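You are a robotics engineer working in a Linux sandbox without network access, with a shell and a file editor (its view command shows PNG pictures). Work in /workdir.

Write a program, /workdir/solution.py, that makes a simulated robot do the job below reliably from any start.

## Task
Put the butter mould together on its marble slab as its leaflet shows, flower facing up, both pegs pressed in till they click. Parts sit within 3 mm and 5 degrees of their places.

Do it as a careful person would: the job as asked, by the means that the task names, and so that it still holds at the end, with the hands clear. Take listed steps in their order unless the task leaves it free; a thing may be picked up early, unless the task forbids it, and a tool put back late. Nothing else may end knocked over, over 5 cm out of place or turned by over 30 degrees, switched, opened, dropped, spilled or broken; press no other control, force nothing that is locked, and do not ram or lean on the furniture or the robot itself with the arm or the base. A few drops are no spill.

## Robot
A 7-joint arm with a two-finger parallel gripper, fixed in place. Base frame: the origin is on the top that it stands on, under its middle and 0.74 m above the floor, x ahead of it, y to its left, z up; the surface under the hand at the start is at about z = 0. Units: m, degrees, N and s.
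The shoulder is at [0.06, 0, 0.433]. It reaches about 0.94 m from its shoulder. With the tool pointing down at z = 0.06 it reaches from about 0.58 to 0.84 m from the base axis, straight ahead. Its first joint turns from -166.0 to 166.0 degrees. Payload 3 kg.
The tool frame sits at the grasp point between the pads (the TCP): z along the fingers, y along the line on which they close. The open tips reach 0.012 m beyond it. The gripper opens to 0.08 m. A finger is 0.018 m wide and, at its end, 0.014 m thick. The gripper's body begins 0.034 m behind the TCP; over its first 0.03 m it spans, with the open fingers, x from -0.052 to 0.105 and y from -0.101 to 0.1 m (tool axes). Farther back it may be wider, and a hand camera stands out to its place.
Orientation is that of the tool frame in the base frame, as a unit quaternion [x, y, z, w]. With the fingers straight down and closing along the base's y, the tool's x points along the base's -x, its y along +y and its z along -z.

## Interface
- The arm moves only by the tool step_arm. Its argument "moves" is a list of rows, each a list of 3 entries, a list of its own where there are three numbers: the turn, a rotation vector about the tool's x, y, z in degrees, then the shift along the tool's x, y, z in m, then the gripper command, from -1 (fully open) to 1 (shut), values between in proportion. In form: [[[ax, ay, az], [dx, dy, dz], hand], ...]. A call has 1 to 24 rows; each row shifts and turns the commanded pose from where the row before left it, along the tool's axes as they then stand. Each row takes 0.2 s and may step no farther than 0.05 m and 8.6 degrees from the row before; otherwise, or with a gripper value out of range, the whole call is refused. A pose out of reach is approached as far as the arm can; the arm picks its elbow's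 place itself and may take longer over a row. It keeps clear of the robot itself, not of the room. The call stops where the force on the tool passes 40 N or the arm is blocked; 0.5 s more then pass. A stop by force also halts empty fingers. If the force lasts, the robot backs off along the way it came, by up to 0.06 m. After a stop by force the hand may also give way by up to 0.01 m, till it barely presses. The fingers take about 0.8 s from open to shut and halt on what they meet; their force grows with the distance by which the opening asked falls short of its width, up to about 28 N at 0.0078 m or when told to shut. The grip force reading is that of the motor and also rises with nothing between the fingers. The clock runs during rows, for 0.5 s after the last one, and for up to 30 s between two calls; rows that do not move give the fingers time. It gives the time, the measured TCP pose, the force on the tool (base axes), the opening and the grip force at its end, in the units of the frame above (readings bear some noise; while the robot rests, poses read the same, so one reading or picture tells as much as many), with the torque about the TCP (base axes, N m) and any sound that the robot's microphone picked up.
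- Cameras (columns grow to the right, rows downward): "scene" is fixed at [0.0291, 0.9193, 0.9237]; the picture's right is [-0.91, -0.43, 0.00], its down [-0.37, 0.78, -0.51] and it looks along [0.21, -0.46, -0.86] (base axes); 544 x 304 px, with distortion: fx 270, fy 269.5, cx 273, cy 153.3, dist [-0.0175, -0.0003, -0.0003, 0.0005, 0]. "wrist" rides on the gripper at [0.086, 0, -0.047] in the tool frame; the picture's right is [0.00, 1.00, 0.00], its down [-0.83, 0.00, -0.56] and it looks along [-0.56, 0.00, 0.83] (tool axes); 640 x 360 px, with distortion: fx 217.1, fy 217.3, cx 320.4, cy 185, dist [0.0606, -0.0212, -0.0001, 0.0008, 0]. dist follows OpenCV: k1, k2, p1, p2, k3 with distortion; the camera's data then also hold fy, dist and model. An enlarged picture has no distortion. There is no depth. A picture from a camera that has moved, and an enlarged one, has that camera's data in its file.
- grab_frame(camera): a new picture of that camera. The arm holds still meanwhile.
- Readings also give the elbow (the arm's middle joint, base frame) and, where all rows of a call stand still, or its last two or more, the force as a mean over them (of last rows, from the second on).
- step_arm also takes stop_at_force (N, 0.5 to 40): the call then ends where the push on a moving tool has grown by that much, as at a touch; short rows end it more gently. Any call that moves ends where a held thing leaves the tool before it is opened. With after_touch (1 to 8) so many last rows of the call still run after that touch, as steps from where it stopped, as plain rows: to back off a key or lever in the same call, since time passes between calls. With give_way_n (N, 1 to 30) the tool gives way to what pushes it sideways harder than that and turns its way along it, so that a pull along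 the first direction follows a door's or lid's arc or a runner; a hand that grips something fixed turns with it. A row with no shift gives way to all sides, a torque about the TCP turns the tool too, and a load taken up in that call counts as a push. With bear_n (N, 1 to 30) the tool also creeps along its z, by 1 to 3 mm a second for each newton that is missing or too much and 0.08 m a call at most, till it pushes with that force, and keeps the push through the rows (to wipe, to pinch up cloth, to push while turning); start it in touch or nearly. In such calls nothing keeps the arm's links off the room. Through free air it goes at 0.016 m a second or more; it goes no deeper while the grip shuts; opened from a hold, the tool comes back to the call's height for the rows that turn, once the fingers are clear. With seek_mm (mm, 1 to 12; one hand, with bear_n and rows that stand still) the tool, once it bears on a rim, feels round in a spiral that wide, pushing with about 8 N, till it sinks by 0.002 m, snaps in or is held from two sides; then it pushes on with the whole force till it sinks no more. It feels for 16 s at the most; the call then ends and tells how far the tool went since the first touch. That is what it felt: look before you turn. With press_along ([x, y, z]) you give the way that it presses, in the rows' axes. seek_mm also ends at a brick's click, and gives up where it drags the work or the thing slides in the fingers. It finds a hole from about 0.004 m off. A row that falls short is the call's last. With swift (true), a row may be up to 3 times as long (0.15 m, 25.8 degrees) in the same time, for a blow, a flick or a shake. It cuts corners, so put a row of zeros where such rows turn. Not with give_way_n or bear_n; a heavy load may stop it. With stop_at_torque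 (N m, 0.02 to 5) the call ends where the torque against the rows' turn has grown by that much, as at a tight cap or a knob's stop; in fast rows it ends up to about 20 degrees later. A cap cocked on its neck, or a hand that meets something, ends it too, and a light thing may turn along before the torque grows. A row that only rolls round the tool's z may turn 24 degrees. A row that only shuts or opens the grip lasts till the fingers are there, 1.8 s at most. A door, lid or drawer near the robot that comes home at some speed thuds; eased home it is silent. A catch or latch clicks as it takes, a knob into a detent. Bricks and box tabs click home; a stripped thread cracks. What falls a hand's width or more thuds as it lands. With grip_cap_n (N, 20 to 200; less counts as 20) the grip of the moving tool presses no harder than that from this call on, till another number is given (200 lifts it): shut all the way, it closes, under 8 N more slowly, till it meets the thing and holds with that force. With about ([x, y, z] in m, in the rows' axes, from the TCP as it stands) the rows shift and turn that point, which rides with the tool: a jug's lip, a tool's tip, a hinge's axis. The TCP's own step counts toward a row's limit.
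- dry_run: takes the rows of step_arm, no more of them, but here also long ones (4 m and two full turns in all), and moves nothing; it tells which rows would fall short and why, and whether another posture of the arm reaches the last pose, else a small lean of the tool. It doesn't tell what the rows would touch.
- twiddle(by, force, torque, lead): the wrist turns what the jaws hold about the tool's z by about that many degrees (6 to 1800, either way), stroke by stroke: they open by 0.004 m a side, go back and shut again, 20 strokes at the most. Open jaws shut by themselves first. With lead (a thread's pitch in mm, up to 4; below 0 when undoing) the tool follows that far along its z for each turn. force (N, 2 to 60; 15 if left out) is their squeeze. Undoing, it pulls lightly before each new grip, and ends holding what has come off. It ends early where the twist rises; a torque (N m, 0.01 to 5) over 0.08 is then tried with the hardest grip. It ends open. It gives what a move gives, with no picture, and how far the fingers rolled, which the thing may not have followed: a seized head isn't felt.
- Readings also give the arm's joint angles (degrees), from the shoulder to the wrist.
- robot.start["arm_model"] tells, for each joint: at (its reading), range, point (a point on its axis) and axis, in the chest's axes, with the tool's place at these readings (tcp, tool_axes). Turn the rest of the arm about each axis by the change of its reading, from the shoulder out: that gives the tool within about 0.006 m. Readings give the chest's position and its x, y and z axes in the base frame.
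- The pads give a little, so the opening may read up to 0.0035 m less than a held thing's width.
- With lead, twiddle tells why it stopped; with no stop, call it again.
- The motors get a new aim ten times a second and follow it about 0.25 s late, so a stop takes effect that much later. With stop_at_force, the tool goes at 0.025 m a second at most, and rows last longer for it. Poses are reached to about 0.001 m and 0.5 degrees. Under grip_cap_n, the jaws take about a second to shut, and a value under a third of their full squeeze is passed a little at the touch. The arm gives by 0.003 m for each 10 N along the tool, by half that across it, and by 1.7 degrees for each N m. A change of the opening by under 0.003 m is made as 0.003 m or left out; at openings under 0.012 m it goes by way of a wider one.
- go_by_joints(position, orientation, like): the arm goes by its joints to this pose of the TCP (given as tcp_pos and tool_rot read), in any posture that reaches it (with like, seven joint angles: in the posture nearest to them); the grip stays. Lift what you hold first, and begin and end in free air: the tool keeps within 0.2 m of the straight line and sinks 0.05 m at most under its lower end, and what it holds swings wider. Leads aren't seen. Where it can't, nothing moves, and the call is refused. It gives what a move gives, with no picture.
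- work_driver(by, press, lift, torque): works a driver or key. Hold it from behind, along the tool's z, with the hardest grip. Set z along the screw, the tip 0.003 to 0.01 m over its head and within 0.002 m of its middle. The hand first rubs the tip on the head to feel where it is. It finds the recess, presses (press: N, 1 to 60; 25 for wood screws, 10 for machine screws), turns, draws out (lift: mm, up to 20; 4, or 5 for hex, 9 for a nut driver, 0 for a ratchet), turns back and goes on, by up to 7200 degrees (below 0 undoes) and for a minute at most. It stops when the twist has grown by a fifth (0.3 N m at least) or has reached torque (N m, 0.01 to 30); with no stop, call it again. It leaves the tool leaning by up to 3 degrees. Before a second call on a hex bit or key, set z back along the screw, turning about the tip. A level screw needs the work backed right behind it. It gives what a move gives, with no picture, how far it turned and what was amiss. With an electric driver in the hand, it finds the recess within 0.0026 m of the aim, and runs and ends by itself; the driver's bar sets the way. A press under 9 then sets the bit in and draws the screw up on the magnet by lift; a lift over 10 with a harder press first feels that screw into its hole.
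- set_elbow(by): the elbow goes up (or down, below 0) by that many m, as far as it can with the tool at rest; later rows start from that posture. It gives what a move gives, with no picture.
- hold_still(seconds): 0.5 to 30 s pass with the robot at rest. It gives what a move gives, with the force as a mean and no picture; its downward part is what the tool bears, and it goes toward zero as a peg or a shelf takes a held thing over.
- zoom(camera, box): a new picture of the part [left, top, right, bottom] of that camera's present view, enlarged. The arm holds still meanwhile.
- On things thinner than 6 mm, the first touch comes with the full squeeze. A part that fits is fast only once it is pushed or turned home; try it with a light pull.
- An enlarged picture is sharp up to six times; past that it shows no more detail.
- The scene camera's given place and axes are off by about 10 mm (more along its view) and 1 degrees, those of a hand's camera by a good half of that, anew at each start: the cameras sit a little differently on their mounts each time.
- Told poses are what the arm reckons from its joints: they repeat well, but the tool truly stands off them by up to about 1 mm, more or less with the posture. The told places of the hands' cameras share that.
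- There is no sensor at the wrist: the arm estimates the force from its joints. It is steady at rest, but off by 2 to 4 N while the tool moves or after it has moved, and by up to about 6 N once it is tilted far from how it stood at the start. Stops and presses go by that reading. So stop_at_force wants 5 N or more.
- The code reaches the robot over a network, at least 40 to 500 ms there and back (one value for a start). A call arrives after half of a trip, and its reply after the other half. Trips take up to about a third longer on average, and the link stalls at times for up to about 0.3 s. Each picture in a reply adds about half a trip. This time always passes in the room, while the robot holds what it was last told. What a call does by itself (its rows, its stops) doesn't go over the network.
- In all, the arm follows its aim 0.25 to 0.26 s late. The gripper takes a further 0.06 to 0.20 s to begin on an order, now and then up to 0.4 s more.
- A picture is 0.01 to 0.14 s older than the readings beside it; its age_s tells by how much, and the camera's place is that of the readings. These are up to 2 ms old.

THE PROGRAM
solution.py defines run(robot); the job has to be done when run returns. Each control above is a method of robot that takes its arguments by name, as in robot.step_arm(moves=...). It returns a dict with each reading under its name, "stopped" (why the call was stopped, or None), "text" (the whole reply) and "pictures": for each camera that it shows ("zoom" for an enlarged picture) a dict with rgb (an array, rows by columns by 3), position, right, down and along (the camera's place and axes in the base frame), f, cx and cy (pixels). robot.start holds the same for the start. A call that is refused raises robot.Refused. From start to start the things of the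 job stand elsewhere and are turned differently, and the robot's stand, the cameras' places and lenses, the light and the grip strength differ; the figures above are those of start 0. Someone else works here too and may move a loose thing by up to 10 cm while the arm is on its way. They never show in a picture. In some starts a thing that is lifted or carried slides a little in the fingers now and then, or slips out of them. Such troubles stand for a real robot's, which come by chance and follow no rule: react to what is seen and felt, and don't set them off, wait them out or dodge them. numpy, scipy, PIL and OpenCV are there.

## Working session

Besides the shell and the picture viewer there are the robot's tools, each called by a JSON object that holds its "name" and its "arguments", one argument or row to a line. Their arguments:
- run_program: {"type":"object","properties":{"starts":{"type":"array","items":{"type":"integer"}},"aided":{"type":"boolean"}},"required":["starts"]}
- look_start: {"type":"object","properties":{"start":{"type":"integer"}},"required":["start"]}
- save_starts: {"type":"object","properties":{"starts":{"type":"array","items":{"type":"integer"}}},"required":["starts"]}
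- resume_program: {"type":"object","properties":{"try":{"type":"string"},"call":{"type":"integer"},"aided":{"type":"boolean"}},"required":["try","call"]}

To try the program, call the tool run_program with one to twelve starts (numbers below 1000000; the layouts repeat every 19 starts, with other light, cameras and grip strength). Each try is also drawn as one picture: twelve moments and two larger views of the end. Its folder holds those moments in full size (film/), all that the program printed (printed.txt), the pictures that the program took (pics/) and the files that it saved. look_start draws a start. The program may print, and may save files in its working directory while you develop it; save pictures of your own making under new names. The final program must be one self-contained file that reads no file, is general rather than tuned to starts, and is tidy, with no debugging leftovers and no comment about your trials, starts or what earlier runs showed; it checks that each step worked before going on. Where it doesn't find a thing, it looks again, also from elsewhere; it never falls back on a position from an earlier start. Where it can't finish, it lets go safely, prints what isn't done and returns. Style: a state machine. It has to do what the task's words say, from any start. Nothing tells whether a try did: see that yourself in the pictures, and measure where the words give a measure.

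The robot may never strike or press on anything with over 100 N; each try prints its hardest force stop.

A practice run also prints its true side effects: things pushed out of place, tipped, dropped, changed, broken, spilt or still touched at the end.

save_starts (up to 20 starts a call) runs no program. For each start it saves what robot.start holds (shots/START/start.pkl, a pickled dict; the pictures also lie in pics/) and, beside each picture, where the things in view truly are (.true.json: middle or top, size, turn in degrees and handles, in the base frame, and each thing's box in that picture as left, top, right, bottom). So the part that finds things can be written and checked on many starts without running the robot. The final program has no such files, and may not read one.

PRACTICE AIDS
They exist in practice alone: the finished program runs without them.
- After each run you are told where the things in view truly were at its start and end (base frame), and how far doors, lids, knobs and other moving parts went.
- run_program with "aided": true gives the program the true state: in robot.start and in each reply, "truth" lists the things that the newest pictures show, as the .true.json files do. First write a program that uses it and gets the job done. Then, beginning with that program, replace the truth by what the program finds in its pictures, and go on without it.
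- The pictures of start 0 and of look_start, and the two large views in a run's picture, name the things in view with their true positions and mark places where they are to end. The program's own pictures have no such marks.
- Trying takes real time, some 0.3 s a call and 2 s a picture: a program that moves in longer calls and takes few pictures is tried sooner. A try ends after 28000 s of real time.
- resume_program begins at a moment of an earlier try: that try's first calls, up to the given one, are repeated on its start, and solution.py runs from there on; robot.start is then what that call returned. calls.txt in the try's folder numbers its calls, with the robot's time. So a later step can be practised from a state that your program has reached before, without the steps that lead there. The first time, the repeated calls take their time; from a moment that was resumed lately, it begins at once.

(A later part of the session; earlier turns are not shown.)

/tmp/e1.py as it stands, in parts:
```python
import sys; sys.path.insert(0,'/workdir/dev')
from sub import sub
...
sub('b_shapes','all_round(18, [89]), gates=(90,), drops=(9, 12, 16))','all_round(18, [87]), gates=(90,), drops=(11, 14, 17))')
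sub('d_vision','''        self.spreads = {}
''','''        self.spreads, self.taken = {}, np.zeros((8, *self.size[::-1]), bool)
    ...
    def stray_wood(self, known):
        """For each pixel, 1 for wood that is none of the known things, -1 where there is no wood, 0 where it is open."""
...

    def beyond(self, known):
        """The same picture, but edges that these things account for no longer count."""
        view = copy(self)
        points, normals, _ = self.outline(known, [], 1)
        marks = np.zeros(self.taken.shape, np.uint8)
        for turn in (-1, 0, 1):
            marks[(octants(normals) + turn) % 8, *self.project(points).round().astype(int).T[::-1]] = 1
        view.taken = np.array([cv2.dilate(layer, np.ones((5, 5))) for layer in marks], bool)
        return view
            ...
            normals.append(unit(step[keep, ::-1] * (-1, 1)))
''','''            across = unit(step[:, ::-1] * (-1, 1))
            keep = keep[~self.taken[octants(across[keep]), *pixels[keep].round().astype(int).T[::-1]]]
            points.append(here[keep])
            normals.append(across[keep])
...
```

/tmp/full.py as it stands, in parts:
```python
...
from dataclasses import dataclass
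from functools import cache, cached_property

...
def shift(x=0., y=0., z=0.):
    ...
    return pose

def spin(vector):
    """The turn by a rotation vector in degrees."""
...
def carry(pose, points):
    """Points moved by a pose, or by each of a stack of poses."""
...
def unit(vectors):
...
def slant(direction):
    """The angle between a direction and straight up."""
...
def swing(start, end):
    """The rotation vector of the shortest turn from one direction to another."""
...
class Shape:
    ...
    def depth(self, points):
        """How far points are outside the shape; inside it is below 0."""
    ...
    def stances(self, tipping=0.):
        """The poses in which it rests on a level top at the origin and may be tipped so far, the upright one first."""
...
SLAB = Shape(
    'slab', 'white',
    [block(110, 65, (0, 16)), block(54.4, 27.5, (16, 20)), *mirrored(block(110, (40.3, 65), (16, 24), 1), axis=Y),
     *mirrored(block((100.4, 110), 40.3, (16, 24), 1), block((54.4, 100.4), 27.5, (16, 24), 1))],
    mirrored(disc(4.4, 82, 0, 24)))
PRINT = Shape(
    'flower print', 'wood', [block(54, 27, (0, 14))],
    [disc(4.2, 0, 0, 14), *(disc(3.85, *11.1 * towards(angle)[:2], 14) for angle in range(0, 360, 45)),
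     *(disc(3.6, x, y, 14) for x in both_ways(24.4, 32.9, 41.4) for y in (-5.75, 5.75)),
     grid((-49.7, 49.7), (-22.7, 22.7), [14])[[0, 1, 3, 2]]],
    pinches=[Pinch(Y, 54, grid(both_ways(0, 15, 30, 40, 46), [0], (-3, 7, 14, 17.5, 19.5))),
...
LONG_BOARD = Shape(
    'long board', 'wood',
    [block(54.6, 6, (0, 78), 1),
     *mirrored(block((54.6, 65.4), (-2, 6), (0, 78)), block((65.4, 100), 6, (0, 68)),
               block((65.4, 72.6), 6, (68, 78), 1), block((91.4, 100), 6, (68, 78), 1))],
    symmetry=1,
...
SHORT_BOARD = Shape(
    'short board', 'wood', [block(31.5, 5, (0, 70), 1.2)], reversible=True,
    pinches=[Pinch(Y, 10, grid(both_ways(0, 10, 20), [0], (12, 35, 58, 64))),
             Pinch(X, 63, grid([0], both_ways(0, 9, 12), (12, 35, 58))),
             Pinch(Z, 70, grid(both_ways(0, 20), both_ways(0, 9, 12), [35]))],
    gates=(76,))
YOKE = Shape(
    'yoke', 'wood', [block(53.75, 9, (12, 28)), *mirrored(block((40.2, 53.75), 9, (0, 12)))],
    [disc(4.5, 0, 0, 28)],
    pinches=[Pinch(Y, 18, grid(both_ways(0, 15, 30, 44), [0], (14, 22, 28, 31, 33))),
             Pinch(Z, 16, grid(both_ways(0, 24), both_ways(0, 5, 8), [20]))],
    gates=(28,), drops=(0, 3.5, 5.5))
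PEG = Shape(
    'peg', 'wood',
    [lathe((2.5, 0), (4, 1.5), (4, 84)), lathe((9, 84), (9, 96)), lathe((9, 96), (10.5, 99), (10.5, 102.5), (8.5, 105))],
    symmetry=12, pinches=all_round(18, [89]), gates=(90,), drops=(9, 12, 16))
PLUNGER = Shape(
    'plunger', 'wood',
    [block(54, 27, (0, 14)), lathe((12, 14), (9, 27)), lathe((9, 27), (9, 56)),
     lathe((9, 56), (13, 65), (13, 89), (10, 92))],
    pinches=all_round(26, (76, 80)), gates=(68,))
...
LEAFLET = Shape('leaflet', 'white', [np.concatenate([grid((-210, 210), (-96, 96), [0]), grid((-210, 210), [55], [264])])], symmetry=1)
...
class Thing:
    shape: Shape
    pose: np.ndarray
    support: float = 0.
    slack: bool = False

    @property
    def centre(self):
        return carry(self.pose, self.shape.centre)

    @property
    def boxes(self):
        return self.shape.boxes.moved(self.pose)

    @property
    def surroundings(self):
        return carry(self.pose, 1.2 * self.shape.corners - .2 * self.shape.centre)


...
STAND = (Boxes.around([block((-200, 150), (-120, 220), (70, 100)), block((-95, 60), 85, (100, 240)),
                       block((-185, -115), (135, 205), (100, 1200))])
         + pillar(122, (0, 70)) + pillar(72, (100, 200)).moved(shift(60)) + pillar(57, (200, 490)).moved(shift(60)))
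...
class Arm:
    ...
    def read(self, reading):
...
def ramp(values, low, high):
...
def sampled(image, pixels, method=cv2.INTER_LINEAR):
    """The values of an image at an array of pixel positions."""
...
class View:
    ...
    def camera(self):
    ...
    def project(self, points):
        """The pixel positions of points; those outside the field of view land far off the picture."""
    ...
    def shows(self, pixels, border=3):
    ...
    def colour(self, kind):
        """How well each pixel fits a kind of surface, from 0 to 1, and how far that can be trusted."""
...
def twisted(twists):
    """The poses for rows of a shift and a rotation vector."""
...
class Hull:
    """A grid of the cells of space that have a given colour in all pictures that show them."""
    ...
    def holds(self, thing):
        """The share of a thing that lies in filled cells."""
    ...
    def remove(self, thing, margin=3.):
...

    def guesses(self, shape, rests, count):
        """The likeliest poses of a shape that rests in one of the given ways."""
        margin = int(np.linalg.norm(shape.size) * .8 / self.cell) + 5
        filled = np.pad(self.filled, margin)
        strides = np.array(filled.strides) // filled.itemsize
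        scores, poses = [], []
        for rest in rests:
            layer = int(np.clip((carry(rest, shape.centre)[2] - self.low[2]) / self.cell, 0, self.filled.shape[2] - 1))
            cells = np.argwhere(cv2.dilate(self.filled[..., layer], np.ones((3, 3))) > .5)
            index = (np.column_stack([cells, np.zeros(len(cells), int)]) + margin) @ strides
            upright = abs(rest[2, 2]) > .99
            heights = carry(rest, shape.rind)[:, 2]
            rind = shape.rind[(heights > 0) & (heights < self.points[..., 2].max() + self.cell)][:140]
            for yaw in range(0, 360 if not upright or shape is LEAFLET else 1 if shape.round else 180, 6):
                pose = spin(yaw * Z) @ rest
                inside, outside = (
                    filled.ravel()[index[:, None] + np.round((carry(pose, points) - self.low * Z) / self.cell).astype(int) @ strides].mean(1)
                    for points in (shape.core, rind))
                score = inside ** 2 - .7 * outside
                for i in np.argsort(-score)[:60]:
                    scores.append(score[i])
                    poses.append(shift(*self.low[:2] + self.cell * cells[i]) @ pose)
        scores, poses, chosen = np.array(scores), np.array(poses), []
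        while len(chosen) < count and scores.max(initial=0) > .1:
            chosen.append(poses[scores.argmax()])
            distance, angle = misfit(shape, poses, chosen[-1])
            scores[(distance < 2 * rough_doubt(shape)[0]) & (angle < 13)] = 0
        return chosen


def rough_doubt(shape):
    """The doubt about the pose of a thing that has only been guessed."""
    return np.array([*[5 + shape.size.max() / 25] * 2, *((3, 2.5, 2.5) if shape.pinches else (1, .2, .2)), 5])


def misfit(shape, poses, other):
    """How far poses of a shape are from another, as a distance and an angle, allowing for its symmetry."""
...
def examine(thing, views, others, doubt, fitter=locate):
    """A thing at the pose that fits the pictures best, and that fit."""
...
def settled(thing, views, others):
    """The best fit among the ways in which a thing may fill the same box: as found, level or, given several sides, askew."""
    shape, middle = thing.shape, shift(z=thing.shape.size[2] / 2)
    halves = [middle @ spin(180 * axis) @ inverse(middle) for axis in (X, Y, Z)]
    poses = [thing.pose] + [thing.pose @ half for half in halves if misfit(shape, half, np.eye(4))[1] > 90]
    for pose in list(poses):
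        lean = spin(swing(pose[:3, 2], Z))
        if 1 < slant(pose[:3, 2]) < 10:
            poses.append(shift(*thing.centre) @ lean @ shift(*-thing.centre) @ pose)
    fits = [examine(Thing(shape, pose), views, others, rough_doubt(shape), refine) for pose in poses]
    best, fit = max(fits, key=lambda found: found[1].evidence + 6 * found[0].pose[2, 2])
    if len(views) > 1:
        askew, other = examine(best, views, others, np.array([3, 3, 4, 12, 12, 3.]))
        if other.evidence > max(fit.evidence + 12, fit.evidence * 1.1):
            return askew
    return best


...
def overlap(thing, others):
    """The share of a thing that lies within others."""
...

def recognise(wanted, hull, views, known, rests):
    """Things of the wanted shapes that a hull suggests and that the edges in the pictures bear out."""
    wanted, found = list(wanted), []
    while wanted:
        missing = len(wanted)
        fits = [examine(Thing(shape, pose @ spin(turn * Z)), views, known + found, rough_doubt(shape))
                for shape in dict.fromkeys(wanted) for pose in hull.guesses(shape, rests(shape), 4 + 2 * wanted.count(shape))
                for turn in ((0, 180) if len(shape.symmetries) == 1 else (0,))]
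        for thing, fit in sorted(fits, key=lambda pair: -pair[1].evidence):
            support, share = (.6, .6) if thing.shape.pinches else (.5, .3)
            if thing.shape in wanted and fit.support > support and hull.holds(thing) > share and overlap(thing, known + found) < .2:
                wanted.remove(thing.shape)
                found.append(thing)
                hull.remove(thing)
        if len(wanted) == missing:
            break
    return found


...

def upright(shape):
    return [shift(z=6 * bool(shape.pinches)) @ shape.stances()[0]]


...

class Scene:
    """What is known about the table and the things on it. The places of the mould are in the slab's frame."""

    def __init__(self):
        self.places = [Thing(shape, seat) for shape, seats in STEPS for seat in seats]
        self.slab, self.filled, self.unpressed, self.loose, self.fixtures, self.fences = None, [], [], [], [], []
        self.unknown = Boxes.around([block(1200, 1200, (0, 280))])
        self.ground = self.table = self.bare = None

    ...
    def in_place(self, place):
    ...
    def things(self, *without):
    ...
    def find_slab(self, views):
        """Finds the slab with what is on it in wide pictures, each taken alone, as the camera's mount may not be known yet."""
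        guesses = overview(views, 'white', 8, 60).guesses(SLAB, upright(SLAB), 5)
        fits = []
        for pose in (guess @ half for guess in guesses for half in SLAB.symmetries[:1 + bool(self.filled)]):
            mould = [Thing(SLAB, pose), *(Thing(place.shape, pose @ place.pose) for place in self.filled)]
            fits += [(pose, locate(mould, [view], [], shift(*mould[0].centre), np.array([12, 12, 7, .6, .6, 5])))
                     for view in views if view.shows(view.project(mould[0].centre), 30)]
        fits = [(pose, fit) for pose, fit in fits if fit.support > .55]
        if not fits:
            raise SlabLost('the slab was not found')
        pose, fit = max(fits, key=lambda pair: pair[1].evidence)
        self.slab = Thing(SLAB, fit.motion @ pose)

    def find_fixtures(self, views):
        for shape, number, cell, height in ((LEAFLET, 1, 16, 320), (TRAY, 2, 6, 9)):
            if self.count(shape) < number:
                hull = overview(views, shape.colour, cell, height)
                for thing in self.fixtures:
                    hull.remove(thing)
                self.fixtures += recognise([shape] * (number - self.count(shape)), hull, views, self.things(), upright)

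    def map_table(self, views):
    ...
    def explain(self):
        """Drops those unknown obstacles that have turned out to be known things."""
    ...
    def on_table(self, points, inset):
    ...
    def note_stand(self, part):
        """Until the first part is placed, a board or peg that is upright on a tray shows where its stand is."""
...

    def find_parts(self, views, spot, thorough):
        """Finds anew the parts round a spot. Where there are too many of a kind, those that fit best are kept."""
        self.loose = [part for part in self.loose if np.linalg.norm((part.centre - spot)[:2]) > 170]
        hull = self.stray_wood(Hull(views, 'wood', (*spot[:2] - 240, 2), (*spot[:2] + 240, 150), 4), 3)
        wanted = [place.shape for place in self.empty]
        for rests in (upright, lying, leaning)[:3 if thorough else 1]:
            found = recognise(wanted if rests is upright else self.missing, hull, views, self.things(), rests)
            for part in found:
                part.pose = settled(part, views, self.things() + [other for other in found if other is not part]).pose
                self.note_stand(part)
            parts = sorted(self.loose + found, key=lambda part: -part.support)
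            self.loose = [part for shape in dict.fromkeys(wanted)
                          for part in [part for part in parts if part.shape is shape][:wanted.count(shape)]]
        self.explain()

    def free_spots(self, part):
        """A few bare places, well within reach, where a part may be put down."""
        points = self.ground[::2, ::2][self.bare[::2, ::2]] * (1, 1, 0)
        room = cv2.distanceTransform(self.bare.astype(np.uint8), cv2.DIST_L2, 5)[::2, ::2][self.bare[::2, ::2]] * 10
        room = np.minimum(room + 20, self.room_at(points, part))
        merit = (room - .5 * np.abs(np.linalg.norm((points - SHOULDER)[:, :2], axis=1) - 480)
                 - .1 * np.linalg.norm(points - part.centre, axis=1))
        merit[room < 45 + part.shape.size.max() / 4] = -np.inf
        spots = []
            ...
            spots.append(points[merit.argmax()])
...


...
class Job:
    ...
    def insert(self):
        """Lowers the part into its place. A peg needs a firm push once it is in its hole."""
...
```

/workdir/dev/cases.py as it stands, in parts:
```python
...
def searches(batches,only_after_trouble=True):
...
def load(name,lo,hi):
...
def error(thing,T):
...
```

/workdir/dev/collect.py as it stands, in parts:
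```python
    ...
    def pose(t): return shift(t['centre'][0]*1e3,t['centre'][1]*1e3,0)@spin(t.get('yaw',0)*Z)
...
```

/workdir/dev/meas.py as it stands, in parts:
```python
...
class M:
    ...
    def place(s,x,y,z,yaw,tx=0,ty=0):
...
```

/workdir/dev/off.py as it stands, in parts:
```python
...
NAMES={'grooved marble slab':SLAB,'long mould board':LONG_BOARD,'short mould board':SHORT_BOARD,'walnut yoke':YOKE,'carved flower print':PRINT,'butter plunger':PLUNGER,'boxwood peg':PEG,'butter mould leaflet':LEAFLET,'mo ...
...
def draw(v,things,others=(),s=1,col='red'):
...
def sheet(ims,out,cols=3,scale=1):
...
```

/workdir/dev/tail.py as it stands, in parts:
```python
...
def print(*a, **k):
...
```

```bash
cd /workdir; cat > dev/sub.py <<'E'
import os; os.chdir('/workdir')
def sub(f,a,b,n=1):
    if not os.path.exists(f): f='src/%s.py'%f
    s=open(f).read(); assert s.count(a)>=1,(f,a); open(f,'w').write(s.replace(a,b) if n==0 else s.replace(a,b,n))
E
python /tmp/e1.py; cat > /tmp/e2.py <<'E'
import sys; sys.path.insert(0,'/workdir/dev')
from sub import sub
sub('d_vision','''        marks = np.zeros(self.taken.shape, np.uint8)
        for turn in (-1, 0, 1):
            marks[(octants(normals) + turn) % 8, *self.project(points).round().astype(int).T[::-1]] = 1
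''','''        marks, (columns, rows) = np.zeros(self.taken.shape, np.uint8), self.project(points).round().astype(int).T
        marks[(octants(normals) + [[-1], [0], [1]]) % 8, rows, columns] = 1
''')
sub('d_vision','''            across = unit(step[:, ::-1] * (-1, 1))
            keep = keep[~self.taken[octants(across[keep]), *pixels[keep].round().astype(int).T[::-1]]]
''','''            across, (columns, rows) = unit(step[:, ::-1] * (-1, 1)), pixels[keep].round().astype(int).T
            keep = keep[~self.taken[octants(across[keep]), rows, columns]]
''')
sub('d_vision_find','''def rough_doubt(shape):''','''def tumbled(shape, cells, views, votes, count):
    """The poses, turned anyhow, in which a shape best covers the stray wood round some cells in the pictures."""
    random = np.random.default_rng(0)
    middles, turned = random.choice(cells, 2000), Rotation.random(2000, random)
    for spread in (12, 8, 5, 3, 2, 1):
        poses = twisted(np.hstack([middles - turned.apply(shape.centre), turned.as_rotvec(degrees=True)]))
        points = carry(poses, shape.skin)
        scores = -ramp(points[..., 2], 0, -6).sum(1)
        for view, wood in zip(views, votes):
            facing = turned.apply(unit(view.camera[:3, 3] - middles), inverse=True) @ shape.outwards.T
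            pixels = view.project(points)
            scores += (np.maximum(facing, 0) * sampled(wood, pixels) * view.shows(pixels)).sum(1)
        best = []
        while len(best) < (3 * spread + count):
            best.append(scores.argmax())
            distance, angle = misfit(shape, poses, poses[best[-1]])
            scores[(distance < 12) & (angle < 20)] -= 1e3
        parents = np.repeat(best, 40)
        noise = random.normal(0, spread, (len(parents), 6)) * (np.arange(len(parents)) % 40 > 0)[:, None]
        middles, turned = middles[parents] + noise[:, :3] / 2, Rotation.from_rotvec(noise[:, 3:], degrees=True) * turned[parents]
    return list(poses[best[:count]])


def rough_doubt(shape):''')
sub('d_vision_find','''    def guesses(self, shape, rests, count):''','''    def lumps(self, spot):
        """The filled cells, in groups that hang together, those nearest to a spot first."""
        count, labels = cv2.connectedComponents((self.filled.max(2) > .5).astype(np.uint8))
        lumps = [self.points[(labels == label)[..., None] & (self.filled > .5)] for label in range(1, count)]
        return sorted((cells for cells in lumps if len(cells) > 25), key=lambda cells: np.linalg.norm(cells - spot, axis=1).min())

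    def guesses(self, shape, rests, count):''')
E
python /tmp/e2.py; cat > dev/z7.py <<'E'
from cases import *
import full
cs=[c for c in searches(['024','025','026','028'])]
if len(sys.argv)>2: cs=[c for c in cs if c[0]==sys.argv[1] and c[1]==int(sys.argv[2])]
else: cs=cs[int(sys.argv[1])::2]
for c in cs:
    r=load(*c)
    if not r: continue
    j,V,spot,T=r;s=j.scene
    odd=[t for t in T if np.linalg.norm((np.array(t['centre'])*1e3-spot)[:2])<200 and (t.get('tilt') or 0)>5]
    if not odd: continue
    # known: all old loose that agree with truth and are upright
    s.loose=[p for p in s.loose if error(p,T)[0]<4 and error(p,T)[1]<3 and slant(p.pose[:3,2])<5]
    for t in odd:
        shape=NAMES[t['name']];t0=time.time()
        s.filled=[p for p in s.filled if error(s.in_place(p),[t])[0]>25]
        hull=s.stray_wood(Hull(V,'wood',(*spot[:2]-240,2),(*spot[:2]+240,150),4),3)
        votes=[v.stray_wood(s.things()) for v in V];B=[v.beyond(s.things()) for v in V]
        L=hull.lumps(spot);print(c,shape.name,'tilt',t['tilt'],'z',round(t['centre'][2]*1e3),'lumps',[len(l) for l in L],'%.1fs'%(time.time()-t0))
        for cells in L[:4]:
            if np.linalg.norm(cells-np.array(t['centre'])*1e3,axis=1).min()>20 and len(sys.argv)<3: continue
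            t0=time.time();G=tumbled(shape,cells,V,votes,4);t1=time.time()-t0
            out=''
            for g in G:
                th,f=examine(Thing(shape,g),B,s.things(),np.array([4,4,4,4,4,4.]))
                out+=' | %.0f/%.0f>%.0f/%.0f %.2f %.0f'%(*error(Thing(shape,g),[t]),*error(th,[t]),f.support,f.evidence)
            print('     %d %.1fs'%(len(cells),t1),out)
E
cd dev; python -c "import off" ; (python z7.py 0 > /tmp/o0 2>&1 &  sleep 3; python z7.py 1 > /tmp/o1 2>&1; wait); cat /tmp/o0 /tmp/o1
```

```text
('024_start0', 153, 159) short board tilt 90 z 23 lumps [4083, 8753, 577, 205, 5218, 731] 1.4s
     4083 0.5s  | 1/1>1/1 0.95 96 | 3/18>1/12 0.65 47 | 3/2>4/1 0.78 67 | 13/5>2/0 0.89 90
('024_start13', 62, 69) flower print tilt 19 z 23 lumps [11709, 324, 812, 28, 172, 2159, 48, 409, 58, 1700] 1.6s
     11709 0.5s  | 4/142>1/142 0.89 94 | 10/0>1/0 0.80 181 | 4/10>1/2 0.81 182 | 8/12>4/12 0.53 42
('024_start13', 88, 97) flower print tilt 19 z 23 lumps [11699, 890, 46, 220, 2710, 131, 91, 1609] 1.7s
     11699 0.4s  | 11/3>10/2 0.55 50 | 13/11>1/1 0.78 174 | 1/8>1/1 0.80 185 | 8/152>7/157 0.65 34
('024_start13', 103, 109) flower print tilt 19 z 23 lumps [12066, 392, 811, 806, 2987, 52, 28, 258, 33] 1.8s
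     12066 0.5s  | 8/142>1/142 0.85 92 | 5/4>1/2 0.77 168 | 6/8>1/11 0.64 94 | 6/149>6/153 0.61 30
('024_start9', 191, 197) yoke tilt 10 z 91 lumps [25926, 137, 3836, 6888, 142, 1052, 168] 1.5s
     25926 0.5s  | 99/146>104/148 0.39 -8 | 68/104>67/95 0.44 -0 | 65/80>67/83 0.39 -8 | 64/96>69/94 0.37 -15
('024_start9', 303, 310) yoke tilt 143 z 44 lumps [32246, 9198, 39, 38] 2.6s
     32246 0.4s  | 128/11>129/10 0.30 -14 | 110/16>111/17 0.29 -17 | 133/20>134/20 0.32 -15 | 129/18>129/18 0.22 -22
('025_start15', 305, 312) yoke tilt 9 z 92 lumps [30009, 3371, 176] 1.8s
     30009 0.5s  | 8/5>2/0 0.90 88 | 10/37>12/38 0.43 -0 | 5/1>2/0 0.90 86 | 5/30>3/31 0.46 4
('025_start15', 305, 312) long board tilt 8 z 55 lumps [33670, 3371, 176] 1.6s
     33670 0.4s  | 23/72>21/77 0.45 2 | 22/91>30/92 0.44 -2 | 34/78>44/79 0.51 23 | 26/51>27/52 0.40 -20
('025_start15', 305, 312) yoke tilt 9 z 92 lumps [33670, 3371, 176] 1.6s
     33670 0.4s  | 87/33>88/32 0.41 -4 | 132/36>129/37 0.45 3 | 85/141>82/143 0.47 5 | 143/38>142/38 0.39 -6
('025_start15', 352, 360) yoke tilt 9 z 92 lumps [24912, 2252, 747, 29, 182] 1.6s
     24912 0.4s  | 164/49>164/49 0.40 -4 | 161/116>158/116 0.55 23 | 168/155>165/155 0.53 17 | 169/50>167/50 0.48 7
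('025_start15', 352, 360) long board tilt 8 z 55 lumps [28512, 2252, 747, 29, 182] 1.3s
     28512 0.4s  | 22/45>22/44 0.37 -33 | 21/38>30/38 0.39 -23 | 34/57>40/59 0.50 9 | 22/82>30/80 0.54 28
('025_start15', 352, 360) yoke tilt 9 z 92 lumps [28512, 2252, 747, 29, 182] 1.6s
     28512 0.5s  | 76/135>76/135 0.36 -15 | 84/144>76/146 0.42 -1 | 135/42>133/43 0.38 -8 | 86/123>78/122 0.38 -7
('026_start45', 271, 277) plunger tilt 12 z 50 lumps [12439, 12873, 196, 207, 113] 1.4s
     12439 0.6s  | 21/4>15/0 0.59 36 | 16/4>12/3 0.55 33 | 7/3>1/1 0.55 26 | 27/9>23/11 0.50 16
('028_start39', 206, 212) short board tilt 114 z 18 lumps [3246, 695, 5218, 359, 211, 6786, 224, 663, 63] 1.4s
     3246 0.7s  | 7/18>3/7 0.66 48 | 9/22>9/24 0.48 9 | 2/14>4/23 0.58 32 | 4/22>3/11 0.55 26
('028_start57', 684, 691) yoke tilt 90 z 54 lumps [4893, 4231, 1508] 1.1s
     4893 0.4s  | 134/79>129/77 0.37 -18 | 124/83>123/85 0.36 -19 | 145/87>141/86 0.32 -26 | 110/81>111/77 0.44 0
('028_start59', 252, 261) yoke tilt 90 z 17 lumps [2062, 240, 5942, 16712] 1.0s
     2062 0.5s  | 2/21>2/13 0.85 92 | 5/3>1/4 0.84 78 | 12/1>6/5 0.76 69 | 1/43>1/43 0.46 4
('028_start59', 284, 291) yoke tilt 90 z 17 lumps [3481, 15562, 504, 457, 1740, 82, 530, 1732, 592, 181, 125, 163] 1.2s
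('028_start73', 200, 207) yoke tilt 90 z 17 lumps [1588, 15266, 592, 191, 1557, 6444] 1.1s
     1588 0.5s  | 3/35>5/18 0.76 72 | 2/15>2/5 0.75 67 | 3/55>6/63 0.60 29 | 3/9>1/2 0.89 90
('028_start73', 262, 268) yoke tilt 164 z 28 lumps [1422, 9745, 4711, 36, 359] 1.0s
     1422 0.4s  | 4/1>2/0 0.81 89 | 6/27>6/31 0.49 14 | 9/156>12/148 0.75 72 | 6/6>2/2 0.75 75
('028_start74', 182, 189) short board tilt 90 z 23 lumps [3912, 1168, 5894, 8355, 41, 133] 1.2s
     3912 0.5s  | 3/9>2/0 0.84 72 | 5/2>6/1 0.53 17 | 6/5>3/8 0.46 4 | 5/23>2/16 0.58 28
('028_start74', 250, 256) short board tilt 90 z 5 lumps [3144, 19576, 32, 5983] 1.2s
     3144 0.5s  | 6/6>2/0 0.75 75 | 5/0>6/3 0.71 62 | 5/11>2/2 0.76 76 | 6/0>4/3 0.42 -5
('024_start13', 55, 62) flower print tilt 19 z 23 lumps [12258, 1165, 793, 261, 128, 1427, 35, 196, 229, 100, 278, 29] 1.6s
     12258 0.5s  | 4/9>1/2 0.80 173 | 6/145>1/142 0.88 89 | 6/129>1/141 0.86 86 | 2/4>3/15 0.61 75
('024_start13', 75, 83) flower print tilt 19 z 23 lumps [15314, 389, 357, 5923, 51, 40] 1.6s
     15314 0.5s  | 9/1>6/0 0.63 94 | 11/12>2/4 0.78 170 | 2/12>1/2 0.78 169 | 4/144>1/142 0.89 92
('024_start13', 97, 103) flower print tilt 19 z 23 lumps [11930, 317, 769, 981, 341, 2960, 33, 56, 45] 1.6s
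     11930 0.4s  | 2/6>1/2 0.80 188 | 7/143>1/142 0.87 94 | 4/12>1/12 0.66 106 | 9/146>11/147 0.59 25
('024_start13', 109, 115) flower print tilt 19 z 23 lumps [13259, 673, 55, 129, 3473, 83, 53, 378, 99, 161] 1.3s
     13259 0.7s  | 11/11>2/17 0.63 89 | 2/6>1/0 0.78 166 | 7/145>1/142 0.90 87 | 5/14>1/4 0.79 170
('024_start9', 177, 184) yoke tilt 9 z 91 lumps [27848, 4707, 4528, 1379, 33, 1475] 1.8s
     27848 0.6s  | 89/60>90/62 0.35 -12 | 60/150>60/150 0.37 -17 | 92/150>95/149 0.36 -9 | 59/73>61/77 0.49 11
('024_start9', 310, 318) yoke tilt 143 z 44 lumps [30106, 136, 4525, 94] 1.8s
     30106 0.7s  | 68/11>76/12 0.30 -22 | 129/13>130/12 0.30 -16 | 124/5>129/4 0.28 -17 | 126/107>126/110 0.33 -15
('025_start15', 297, 305) yoke tilt 9 z 92 lumps [25532, 31, 4008, 3159, 160, 29, 37, 55] 1.8s
     25532 0.8s  | 115/145>116/146 0.33 -3 | 40/100>44/97 0.45 2 | 38/101>38/101 0.44 1 | 117/136>118/135 0.48 4
('025_start15', 297, 305) long board tilt 8 z 55 lumps [29130, 31, 4008, 3159, 160, 29, 37, 55] 1.6s
     29130 0.4s  | 10/92>12/91 0.48 17 | 20/57>20/59 0.40 -23 | 19/38>14/43 0.45 2 | 33/68>42/70 0.44 -3
('025_start15', 297, 305) yoke tilt 9 z 92 lumps [29130, 31, 4008, 3159, 160, 29, 37, 55] 1.7s
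     29130 0.4s  | 130/109>138/109 0.47 8 | 77/109>77/107 0.26 -34 | 66/108>64/106 0.32 -25 | 77/113>81/116 0.43 -2
('025_start15', 312, 334) long board tilt 8 z 55 lumps [26907, 2057, 94, 78, 46, 145, 262] 1.7s
     26907 0.5s  | 11/56>12/62 0.47 5 | 10/56>13/60 0.45 2 | 20/56>18/56 0.42 -3 | 10/162>10/164 0.45 3
('025_start15', 312, 334) yoke tilt 9 z 92 lumps [26907, 2057, 94, 78, 46, 145, 262] 1.5s
     26907 0.5s  | 95/65>96/65 0.41 0 | 105/62>104/62 0.41 1 | 85/162>84/161 0.49 6 | 96/57>95/56 0.49 5
('028_start73', 212, 219) yoke tilt 90 z 17 lumps [1763, 16038, 10924, 985] 1.2s
     1763 0.5s  | 3/13>1/4 0.79 71 | 1/61>5/70 0.62 39 | 2/19>3/13 0.68 45 | 5/81>8/80 0.57 29
('028_start74', 234, 241) short board tilt 90 z 5 lumps [3258, 19924, 132, 100, 125] 1.7s
     3258 0.5s  | 5/9>2/1 0.81 76 | 10/5>7/3 0.68 50 | 11/19>6/13 0.49 11 | 4/3>2/1 0.73 64
```

```bash
cd /workdir/dev; cat > z8.py <<'E'
from cases import *
ims=[]
for c in (('028_start39',206,212),('026_start45',271,277),('028_start73',200,207)):
    j,V,spot,T=load(*c);s=j.scene
    s.loose=[p for p in s.loose if error(p,T)[0]<4 and error(p,T)[1]<3 and slant(p.pose[:3,2])<5]
    for v in V:
        w=v.stray_wood(s.things());a=np.array(draw(v,[]))*.6
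        a[...,0]+=100*np.maximum(w,0);a[...,2]+=100*np.maximum(-w,0)
        ims.append(Image.fromarray(a.clip(0,255).astype('u1')))
sheet(ims,'/tmp/a.png',3,.8)
E
python z8.py
```

```text
(no output)
```

View /tmp/a.png

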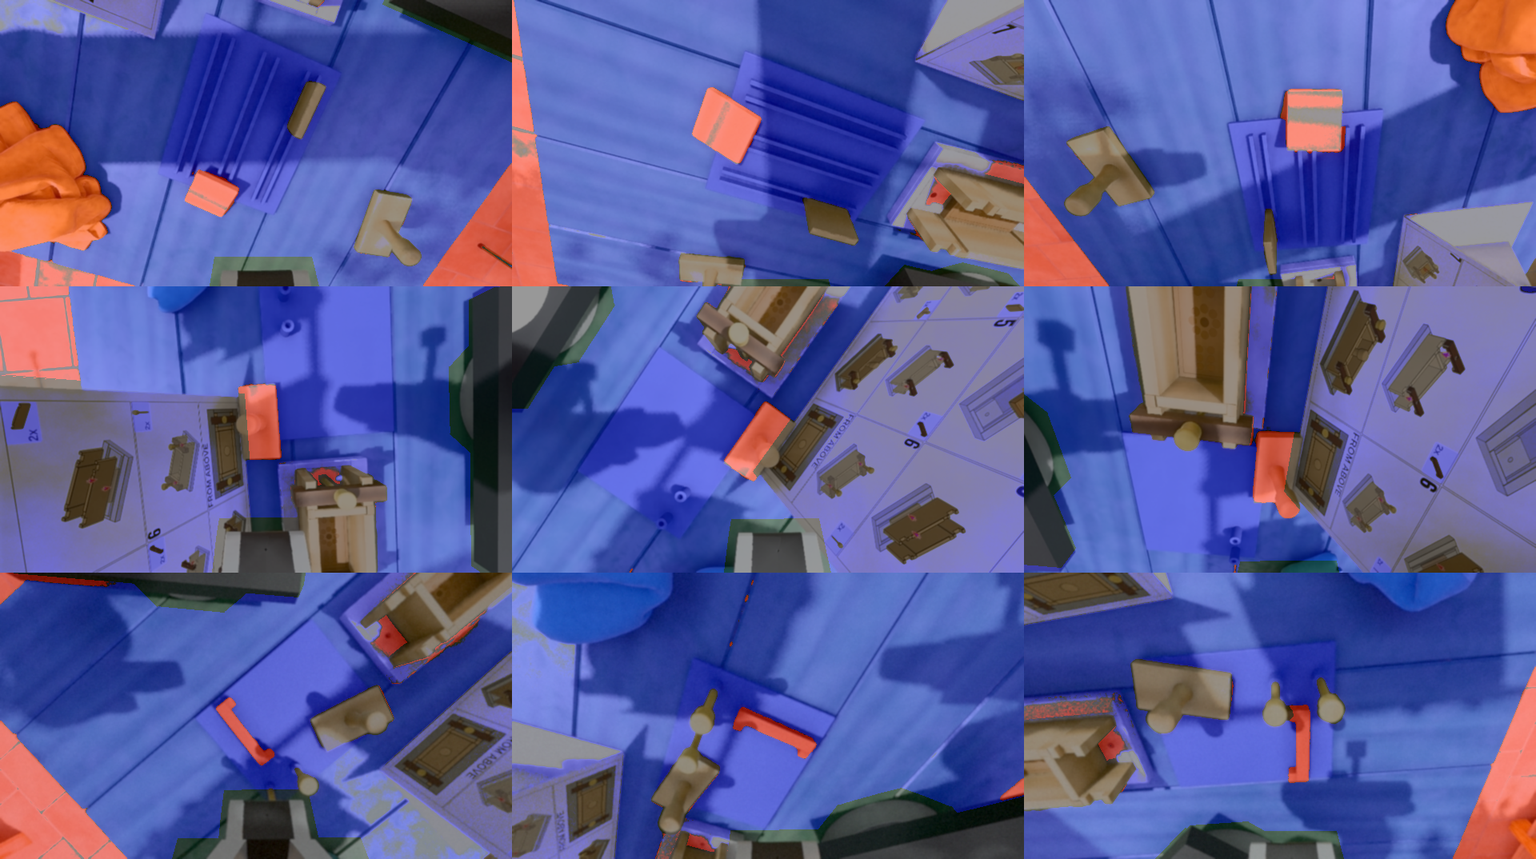

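```bash
cd /workdir/dev; cat > z7.py <<'E'
from cases import *
import full
cs=[('024_start0',153,159),('024_start13',55,62),('024_start13',75,83),('026_start45',271,277),('028_start39',206,212),('028_start57',684,691),('028_start59',252,261),('028_start59',284,291),('028_start73',200,207),('028_start73',212,219),('028_start73',262,268),('028_start74',182,189),('028_start74',234,241),('028_start74',250,256)]
mode=sys.argv[1]
def reskin(shape,n):
    rind=2;low,high=shape.corners.min(0)-rind,shape.corners.max(0)+rind
    from scipy.stats import qmc
    pts=qmc.scale(qmc.Halton(3,seed=0).random(40000),low,high);d=shape.depth(pts)
    shape.skin=pts[np.abs(d+.5)<.5][:n];shape.outwards=unit(np.transpose([shape.depth(shape.skin+.1*a)-shape.depth(shape.skin) for a in (X,Y,Z)]))
if mode=='b':
    for sh in (PRINT,LONG_BOARD,SHORT_BOARD,YOKE,PEG,PLUNGER): reskin(sh,400)
for c in cs:
    j,V,spot,T=load(*c);s=j.scene
    odd=[t for t in T if np.linalg.norm((np.array(t['centre'])*1e3-spot)[:2])<240 and (t.get('tilt') or 0)>5]
    s.loose=[p for p in s.loose if error(p,T)[0]<4 and error(p,T)[1]<3 and slant(p.pose[:3,2])<5]
    for t in odd:
        shape=NAMES[t['name']];t0=time.time()
        hull=s.stray_wood(Hull(V,'wood',(*spot[:2]-240,2),(*spot[:2]+240,150),4),3)
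        votes=[v.stray_wood(s.things()) for v in V];B=[v.beyond(s.things()) for v in V]
        L=hull.lumps(spot)
        for k,cells in enumerate(L):
            if np.linalg.norm(cells-np.array(t['centre'])*1e3,axis=1).min()>20: continue
            t0=time.time();G=tumbled(shape,cells,V,votes,4);t1=time.time()-t0
            out=''
            for g in G:
                th,f=examine(Thing(shape,g),B,s.things(),np.array([4,4,4,7,7,7.]))
                th,f=examine(th,B,s.things(),np.array([3,3,3,4,4,4.]))
                out+=' | %.0f/%.0f>%.0f/%.0f %.2f %.0f'%(*error(Thing(shape,g),[t]),*error(th,[t]),f.support,f.evidence)
            print(c[0][4:],c[1],shape.name[:5],k,'%.1fs %.1fs'%(t1,time.time()-t0),out)
E
(python z7.py a > /tmp/o0 2>&1 &  sleep 3; python z7.py b > /tmp/o1 2>&1; wait); cat /tmp/o0; echo; cat /tmp/o1
```

```text
start0 153 short 0 0.5s 3.4s  | 1/1>1/1 0.95 96 | 3/18>1/1 0.91 93 | 3/2>5/1 0.76 63 | 13/5>1/1 0.92 94
start13 55 flowe 0 0.6s 3.6s  | 4/9>1/0 0.82 186 | 6/145>1/142 0.88 90 | 6/129>1/142 0.87 88 | 2/4>1/1 0.80 178
start13 75 flowe 0 0.6s 3.8s  | 9/1>12/11 0.61 78 | 11/12>1/2 0.80 179 | 2/12>1/1 0.80 182 | 4/144>1/142 0.89 92
start45 271 plung 0 0.7s 3.7s  | 21/4>15/0 0.60 37 | 16/4>11/2 0.60 47 | 7/3>1/0 0.81 97 | 27/9>19/9 0.56 31
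start39 206 short 0 0.6s 3.2s  | 7/18>1/0 0.83 93 | 9/22>7/24 0.56 26 | 2/14>5/19 0.62 41 | 4/22>1/1 0.85 97
start57 684 yoke 0 0.5s 3.7s  | 134/79>126/82 0.43 -3 | 124/83>124/82 0.43 -1 | 145/87>145/82 0.33 -23 | 110/81>110/80 0.37 -15
start59 252 yoke 0 0.5s 3.0s  | 2/21>2/13 0.85 87 | 5/3>1/2 0.88 76 | 12/1>1/4 0.87 87 | 1/43>2/13 0.85 87
start59 284 yoke 4 0.6s 4.1s  | 2/4>1/0 0.86 76 | 4/60>4/77 0.63 33 | 8/28>1/1 0.86 78 | 5/81>6/82 0.55 21
start73 200 yoke 0 0.8s 3.9s  | 3/35>5/16 0.76 73 | 2/15>1/0 0.85 84 | 3/55>7/67 0.63 35 | 3/9>1/0 0.87 83
start73 212 yoke 0 0.6s 3.6s  | 3/13>1/0 0.85 74 | 1/61>5/73 0.65 47 | 2/19>1/2 0.87 76 | 5/81>7/74 0.62 41
start73 262 yoke 0 0.8s 4.2s  | 4/1>2/0 0.81 89 | 6/27>7/37 0.55 28 | 9/156>12/148 0.73 68 | 6/6>2/0 0.81 90
start74 182 short 0 0.8s 3.1s  | 3/9>2/0 0.83 72 | 5/2>8/8 0.53 17 | 6/5>4/0 0.65 38 | 5/23>2/1 0.83 72
start74 234 short 0 0.5s 3.2s  | 5/9>2/1 0.81 78 | 10/5>6/2 0.70 54 | 11/19>2/1 0.81 78 | 4/3>2/1 0.74 66
start74 250 short 0 0.5s 3.2s  | 6/6>2/1 0.76 75 | 5/0>4/9 0.62 41 | 5/11>2/0 0.77 79 | 6/0>2/0 0.77 78

start0 153 short 0 1.7s 4.2s  | 3/1>1/1 0.95 96 | 9/7>1/1 0.95 96 | 7/23>1/1 0.96 103 | 2/15>1/1 0.95 101
start13 55 flowe 0 1.7s 5.0s  | 9/153>7/158 0.67 38 | 6/1>1/0 0.81 182 | 8/10>2/5 0.72 138 | 6/145>1/142 0.87 88
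start13 75 flowe 0 1.5s 4.3s  | 10/146>1/142 0.89 92 | 7/146>3/159 0.70 44 | 4/144>1/142 0.89 92 | 6/10>1/1 0.79 176
start45 271 plung 0 1.7s 6.1s  | 16/1>3/5 0.74 77 | 4/2>1/0 0.81 96 | 22/5>16/8 0.59 46 | 17/4>1/0 0.80 94
start39 206 short 0 1.9s 4.3s  | 5/10>1/0 0.83 94 | 5/19>5/19 0.63 41 | 2/9>4/22 0.57 32 | 1/0>5/20 0.63 42
start57 684 yoke 0 1.8s 4.9s  | 135/83>131/82 0.42 -5 | 118/87>117/79 0.42 -4 | 146/76>148/71 0.29 -32 | 116/72>112/80 0.44 0
start59 252 yoke 0 1.9s 4.5s  | 5/77>7/82 0.55 18 | 3/2>1/1 0.88 76 | 4/78>8/76 0.77 61 | 5/51>5/66 0.57 29
start59 284 yoke 4 1.7s 4.2s  | 2/80>4/79 0.62 32 | 7/76>5/84 0.52 15 | 7/79>9/88 0.67 43 | 2/4>1/1 0.86 77
start73 200 yoke 0 1.8s 4.4s  | 2/62>10/85 0.63 39 | 1/11>1/1 0.85 80 | 1/38>2/6 0.73 61 | 5/75>7/88 0.66 41
start73 212 yoke 0 1.9s 4.8s  | 5/71>6/74 0.60 37 | 0/13>1/0 0.86 77 | 6/76>9/80 0.59 34 | 6/67>9/74 0.52 13
start73 262 yoke 0 2.2s 5.2s  | 2/3>2/0 0.81 91 | 3/4>2/1 0.81 89 | 10/147>12/148 0.73 68 | 7/28>6/35 0.55 28
start74 182 short 0 1.1s 3.6s  | 3/0>2/0 0.83 72 | 5/1>4/8 0.66 45 | 6/19>3/0 0.84 75 | 7/11>2/0 0.83 71
start74 234 short 0 1.4s 4.3s  | 4/4>2/1 0.82 78 | 4/2>6/1 0.70 57 | 9/24>2/1 0.81 78 | 11/3>2/0 0.81 78
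start74 250 short 0 1.5s 4.0s  | 5/3>2/1 0.75 74 | 7/5>2/0 0.78 82 | 2/1>3/3 0.66 53 | 10/22>2/0 0.77 78
```

```bash
cd /workdir; cat > /tmp/e3.py <<'E'
import sys; sys.path.insert(0,'/workdir/dev')
from sub import sub
sub('d_vision','''    def stray_wood(self, known):
        """For each pixel, 1 for wood that is none of the known things, -1 where there is no wood, 0 where it is open."""
        fits, trust = self.colour('wood')
        covering = (thing.boxes for thing in known if thing.shape.pinches or thing.shape is LEAFLET)
        return trust * (fits * self.clear_of(sum(covering, STAND)) + (fits - 1) * self.clear_of(STAND))

''','''    @property
    def ground(self):
        """For each pixel of an enlarged picture, the point at the table's height that it shows."""
        slopes = (np.dstack(np.meshgrid(*map(np.arange, self.size))) - self.middle) / self.focal
        rays = slopes @ self.camera[:3, :2].T + self.camera[:3, 2]
        return self.camera[:3, 3] - rays * self.camera[2, 3] / np.minimum(rays[..., 2:], -1e-3)

''')
sub('d_vision','''        view.taken = np.array([cv2.dilate(layer, np.ones((5, 5))) for layer in marks], bool)
''','''        view.taken = self.taken | np.array([cv2.dilate(layer, np.ones((5, 5))) for layer in marks], bool)
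''')
s=open('src/d_vision_find.py').read()
a=s.index('    def guesses(self, shape, rests, count):');b=s.index('def tumbled(')
s=s[:a]+'''    def guesses(self, shape, count):
        """The likeliest poses of a shape that stands upright; a part is taken to stand on a tray."""
        margin, foot = int(np.linalg.norm(shape.size) * .8 / self.cell) + 5, 6 * bool(shape.pinches)
        filled = np.pad(self.filled, margin)
        strides = np.array(filled.strides) // filled.itemsize
        layer = int(np.clip((foot + shape.centre[2] - self.low[2]) / self.cell, 0, self.filled.shape[2] - 1))
        cells = np.argwhere(cv2.dilate(self.filled[..., layer], np.ones((3, 3))) > .5)
        index = (np.column_stack([cells, np.zeros(len(cells), int)]) + margin) @ strides
        heights = shape.rind[:, 2] + foot
        rind = shape.rind[(heights > 0) & (heights < self.points[..., 2].max() + self.cell)][:140]
        scores, poses = [], []
        for yaw in range(0, 360 if shape is LEAFLET else 1 if shape.round else 180, 6):
            pose = spin(yaw * Z) @ shift(*foot * Z - shape.centre * (1, 1, 0))
            steps = (np.round((carry(pose, points) - self.low * Z) / self.cell).astype(int) for points in (shape.core, rind))
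            inside, outside = (filled.ravel()[index[:, None] + step @ strides].mean(1) for step in steps)
            score = inside ** 2 - .7 * outside
            for i in np.argsort(-score)[:60]:
                scores.append(score[i])
                poses.append(shift(*self.low[:2] + self.cell * cells[i]) @ pose)
        scores, poses, chosen = np.array(scores), np.array(poses), []
        while len(chosen) < count and scores.max(initial=0) > .1:
            chosen.append(poses[scores.argmax()])
            distance, angle = misfit(shape, poses, chosen[-1])
            scores[(distance < 2 * rough_doubt(shape)[0]) & (angle < 13)] = 0
        return [pose @ spin(turn * Z) for pose in chosen for turn in ((0, 180) if len(shape.symmetries) == 1 else (0,))]


'''+s[b:]
a=s.index('def recognise(')
s=s[:a]+'''def recognise(wanted, hull, views, known, guesses, least):
    """Things of the wanted shapes that a hull holds and that edges of their own in the pictures bear out so well."""
    wanted, found, views = list(wanted), [], [view.beyond(known) for view in views]
    while wanted:
        missing = len(wanted)
        fits = [examine(Thing(shape, pose), views, known + found, rough_doubt(shape))
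                for shape in dict.fromkeys(wanted) for pose in guesses(shape)]
        for thing, _ in sorted(fits, key=lambda pair: -pair[1].evidence):
            share, others = .6 if thing.shape.pinches else .3, known + found
            if thing.shape in wanted and thing.support > least and hull.holds(thing) > share and overlap(thing, others) < .2:
                if examine(thing, views, others, np.ones(6), refine)[0].support > least:
                    wanted.remove(thing.shape)
                    found.append(thing)
                    hull.remove(thing)
                    views = [view.beyond([thing]) for view in views]
        if len(wanted) == missing:
            break
    return found
'''
open('src/d_vision_find.py','w').write(s)
s=open('src/f_scene.py').read()
a=s.index('def upright(shape):');b=s.index('class Scene:')
s=s[:a]+s[b:]
a=s.index('    def find_parts(');b=s.index('    def free_spots(')
s=s[:a]+'''    def stray_pixels(self, view):
        """For each pixel, 1 for wood over the table that is none of the known things, -1 for no wood, 0 if in doubt."""
        wood, trust = view.colour('wood')
        known = sum((thing.boxes for thing in self.things() if thing.shape.pinches or thing.shape is LEAFLET), STAND)
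        return trust * (wood * view.clear_of(known) * self.on_table(view.ground, 0) + (wood - 1) * view.clear_of(STAND))

    def fallen(self, shape, lumps, views):
        """Guesses at the pose of a part that may lie anyhow in one of these lumps of wood."""
        votes, others = [self.stray_pixels(view) for view in views], self.things()
        return [examine(Thing(shape, pose), views, others, np.array([4, 4, 4, 7, 7, 7.]))[0].pose
                for cells in lumps for pose in tumbled(shape, cells, views, votes, 5)]

    def find_parts(self, views, spot, thorough):
        """Finds anew the parts round a spot. Where there are too many of a kind, those that fit best are kept."""
        former = [part for part in self.loose if np.linalg.norm((part.centre - spot)[:2]) < 170]
        self.loose = [part for part in self.loose if part not in former]
        hull = self.stray_wood(Hull(views, 'wood', (*spot[:2] - 240, 2), (*spot[:2] + 240, 150), 4), 3)
        wanted = [place.shape for place in self.empty]

        def standing(shape):
            return [part.pose for part in former if part.shape is shape] + hull.guesses(shape, 4 + 2 * wanted.count(shape))

        def anyhow(shape):
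            return standing(shape) + self.fallen(shape, hull.lumps(spot)[:3], views)

        for guesses, least in ((standing, .72), (anyhow, .6)) if thorough else ((standing, .6),):
            found = recognise(wanted if guesses is standing else self.missing, hull, views, self.things(), guesses, least)
            for part in found:
                part.pose = settled(part, views, self.things() + [other for other in found if other is not part]).pose
                self.note_stand(part)
            parts = sorted(self.loose + found, key=lambda part: -part.support)
            self.loose = [part for shape in dict.fromkeys(wanted)
                          for part in [part for part in parts if part.shape is shape][:wanted.count(shape)]]
        self.explain()

'''+s[b:]
open('src/f_scene.py','w').write(s)
sub('f_scene',"guesses(SLAB, upright(SLAB), 5)","guesses(SLAB, 5)")
sub('f_scene',"""                self.fixtures += recognise([shape] * (number - self.count(shape)), hull, views, self.things(), upright)
""","""                wanted = [shape] * (number - self.count(shape))
                self.fixtures += recognise(wanted, hull, views, self.things(), partial(hull.guesses, count=4 + 2 * number), .5)
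""")
sub('a_base',"import cache, cached_property","import cache, cached_property, partial")
sub('d_vision_find','''    for pose in list(poses):
        lean = spin(swing(pose[:3, 2], Z))
        if 1 < slant(pose[:3, 2]) < 10:
            poses.append(shift(*thing.centre) @ lean @ shift(*-thing.centre) @ pose)
''','''    ups = np.concatenate([shape.symmetries[:, :3, :3] @ stance[2, :3] for stance in shape.stances(6)])
    for pose in list(poses):
        up = min(ups @ pose[:3, :3].T, key=slant)
        if 1 < slant(up) < 15:
            poses.append(shift(*thing.centre) @ spin(swing(up, Z)) @ shift(*-thing.centre) @ pose)
''')
E
python /tmp/e3.py; cat > dev/z9.py <<'E'
from cases import *
import full
k=int(sys.argv[1]);mode=sys.argv[2]
cs=searches(['024','025','026','028']) if mode=='after' else searches(['028'],False) if mode=='first' else searches(mode.split(','))
for c in cs[k::2]:
    if c[0] in ('024_start5','024_start18') or (c[0]=='024_start13' and c[1]>80): continue
    r=load(*c)
    if not r: continue
    j,V,spot,T=r;s=j.scene
    near=[t for t in T if np.linalg.norm((np.array(t['centre'])*1e3-spot)[:2])<190 and min([error(s.in_place(p),[t])[0] for p in s.filled],default=99)>20]
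    s.loose=[p for p in s.loose if error(p,T)[0]<30 or np.linalg.norm((p.centre-spot)[:2])>170 and not any(NAMES[t['name']] is p.shape and (t.get('tilt') or 0)>5 for t in near)]
    old=list(s.loose);t0=time.time()
    s.find_parts(V,spot,mode!='first')
    new=[p for p in s.loose if p not in old]
    out=' '.join('%s %.0f/%.0f(%.2f)%s'%(p.shape.name[:5],*error(p,T),p.support,'' if error(p,T)[0]<4 and error(p,T)[1]<5 else '!!') for p in new)
    miss=[(t['name'][-9:],t.get('tilt'),round(t['centre'][2]*1e3)) for t in near if min([error(p,[t])[0] for p in s.loose],default=99)>15]
    print(c[0][:3],c[0][9:],c[1],'%.0fs'%(time.time()-t0),out,'MISSED %s'%miss if miss else '',flush=True)
E
cd dev; python -c "import off"; (python z9.py 0 after > /tmp/o0 2>&1 &  sleep 3; python z9.py 1 after > /tmp/o1 2>&1; wait); sort /tmp/o0 /tmp/o1
```

```text
Still running in the background as job /tmp/bash_jobs.1000/9a88e38b3694 (pid 6597).
```

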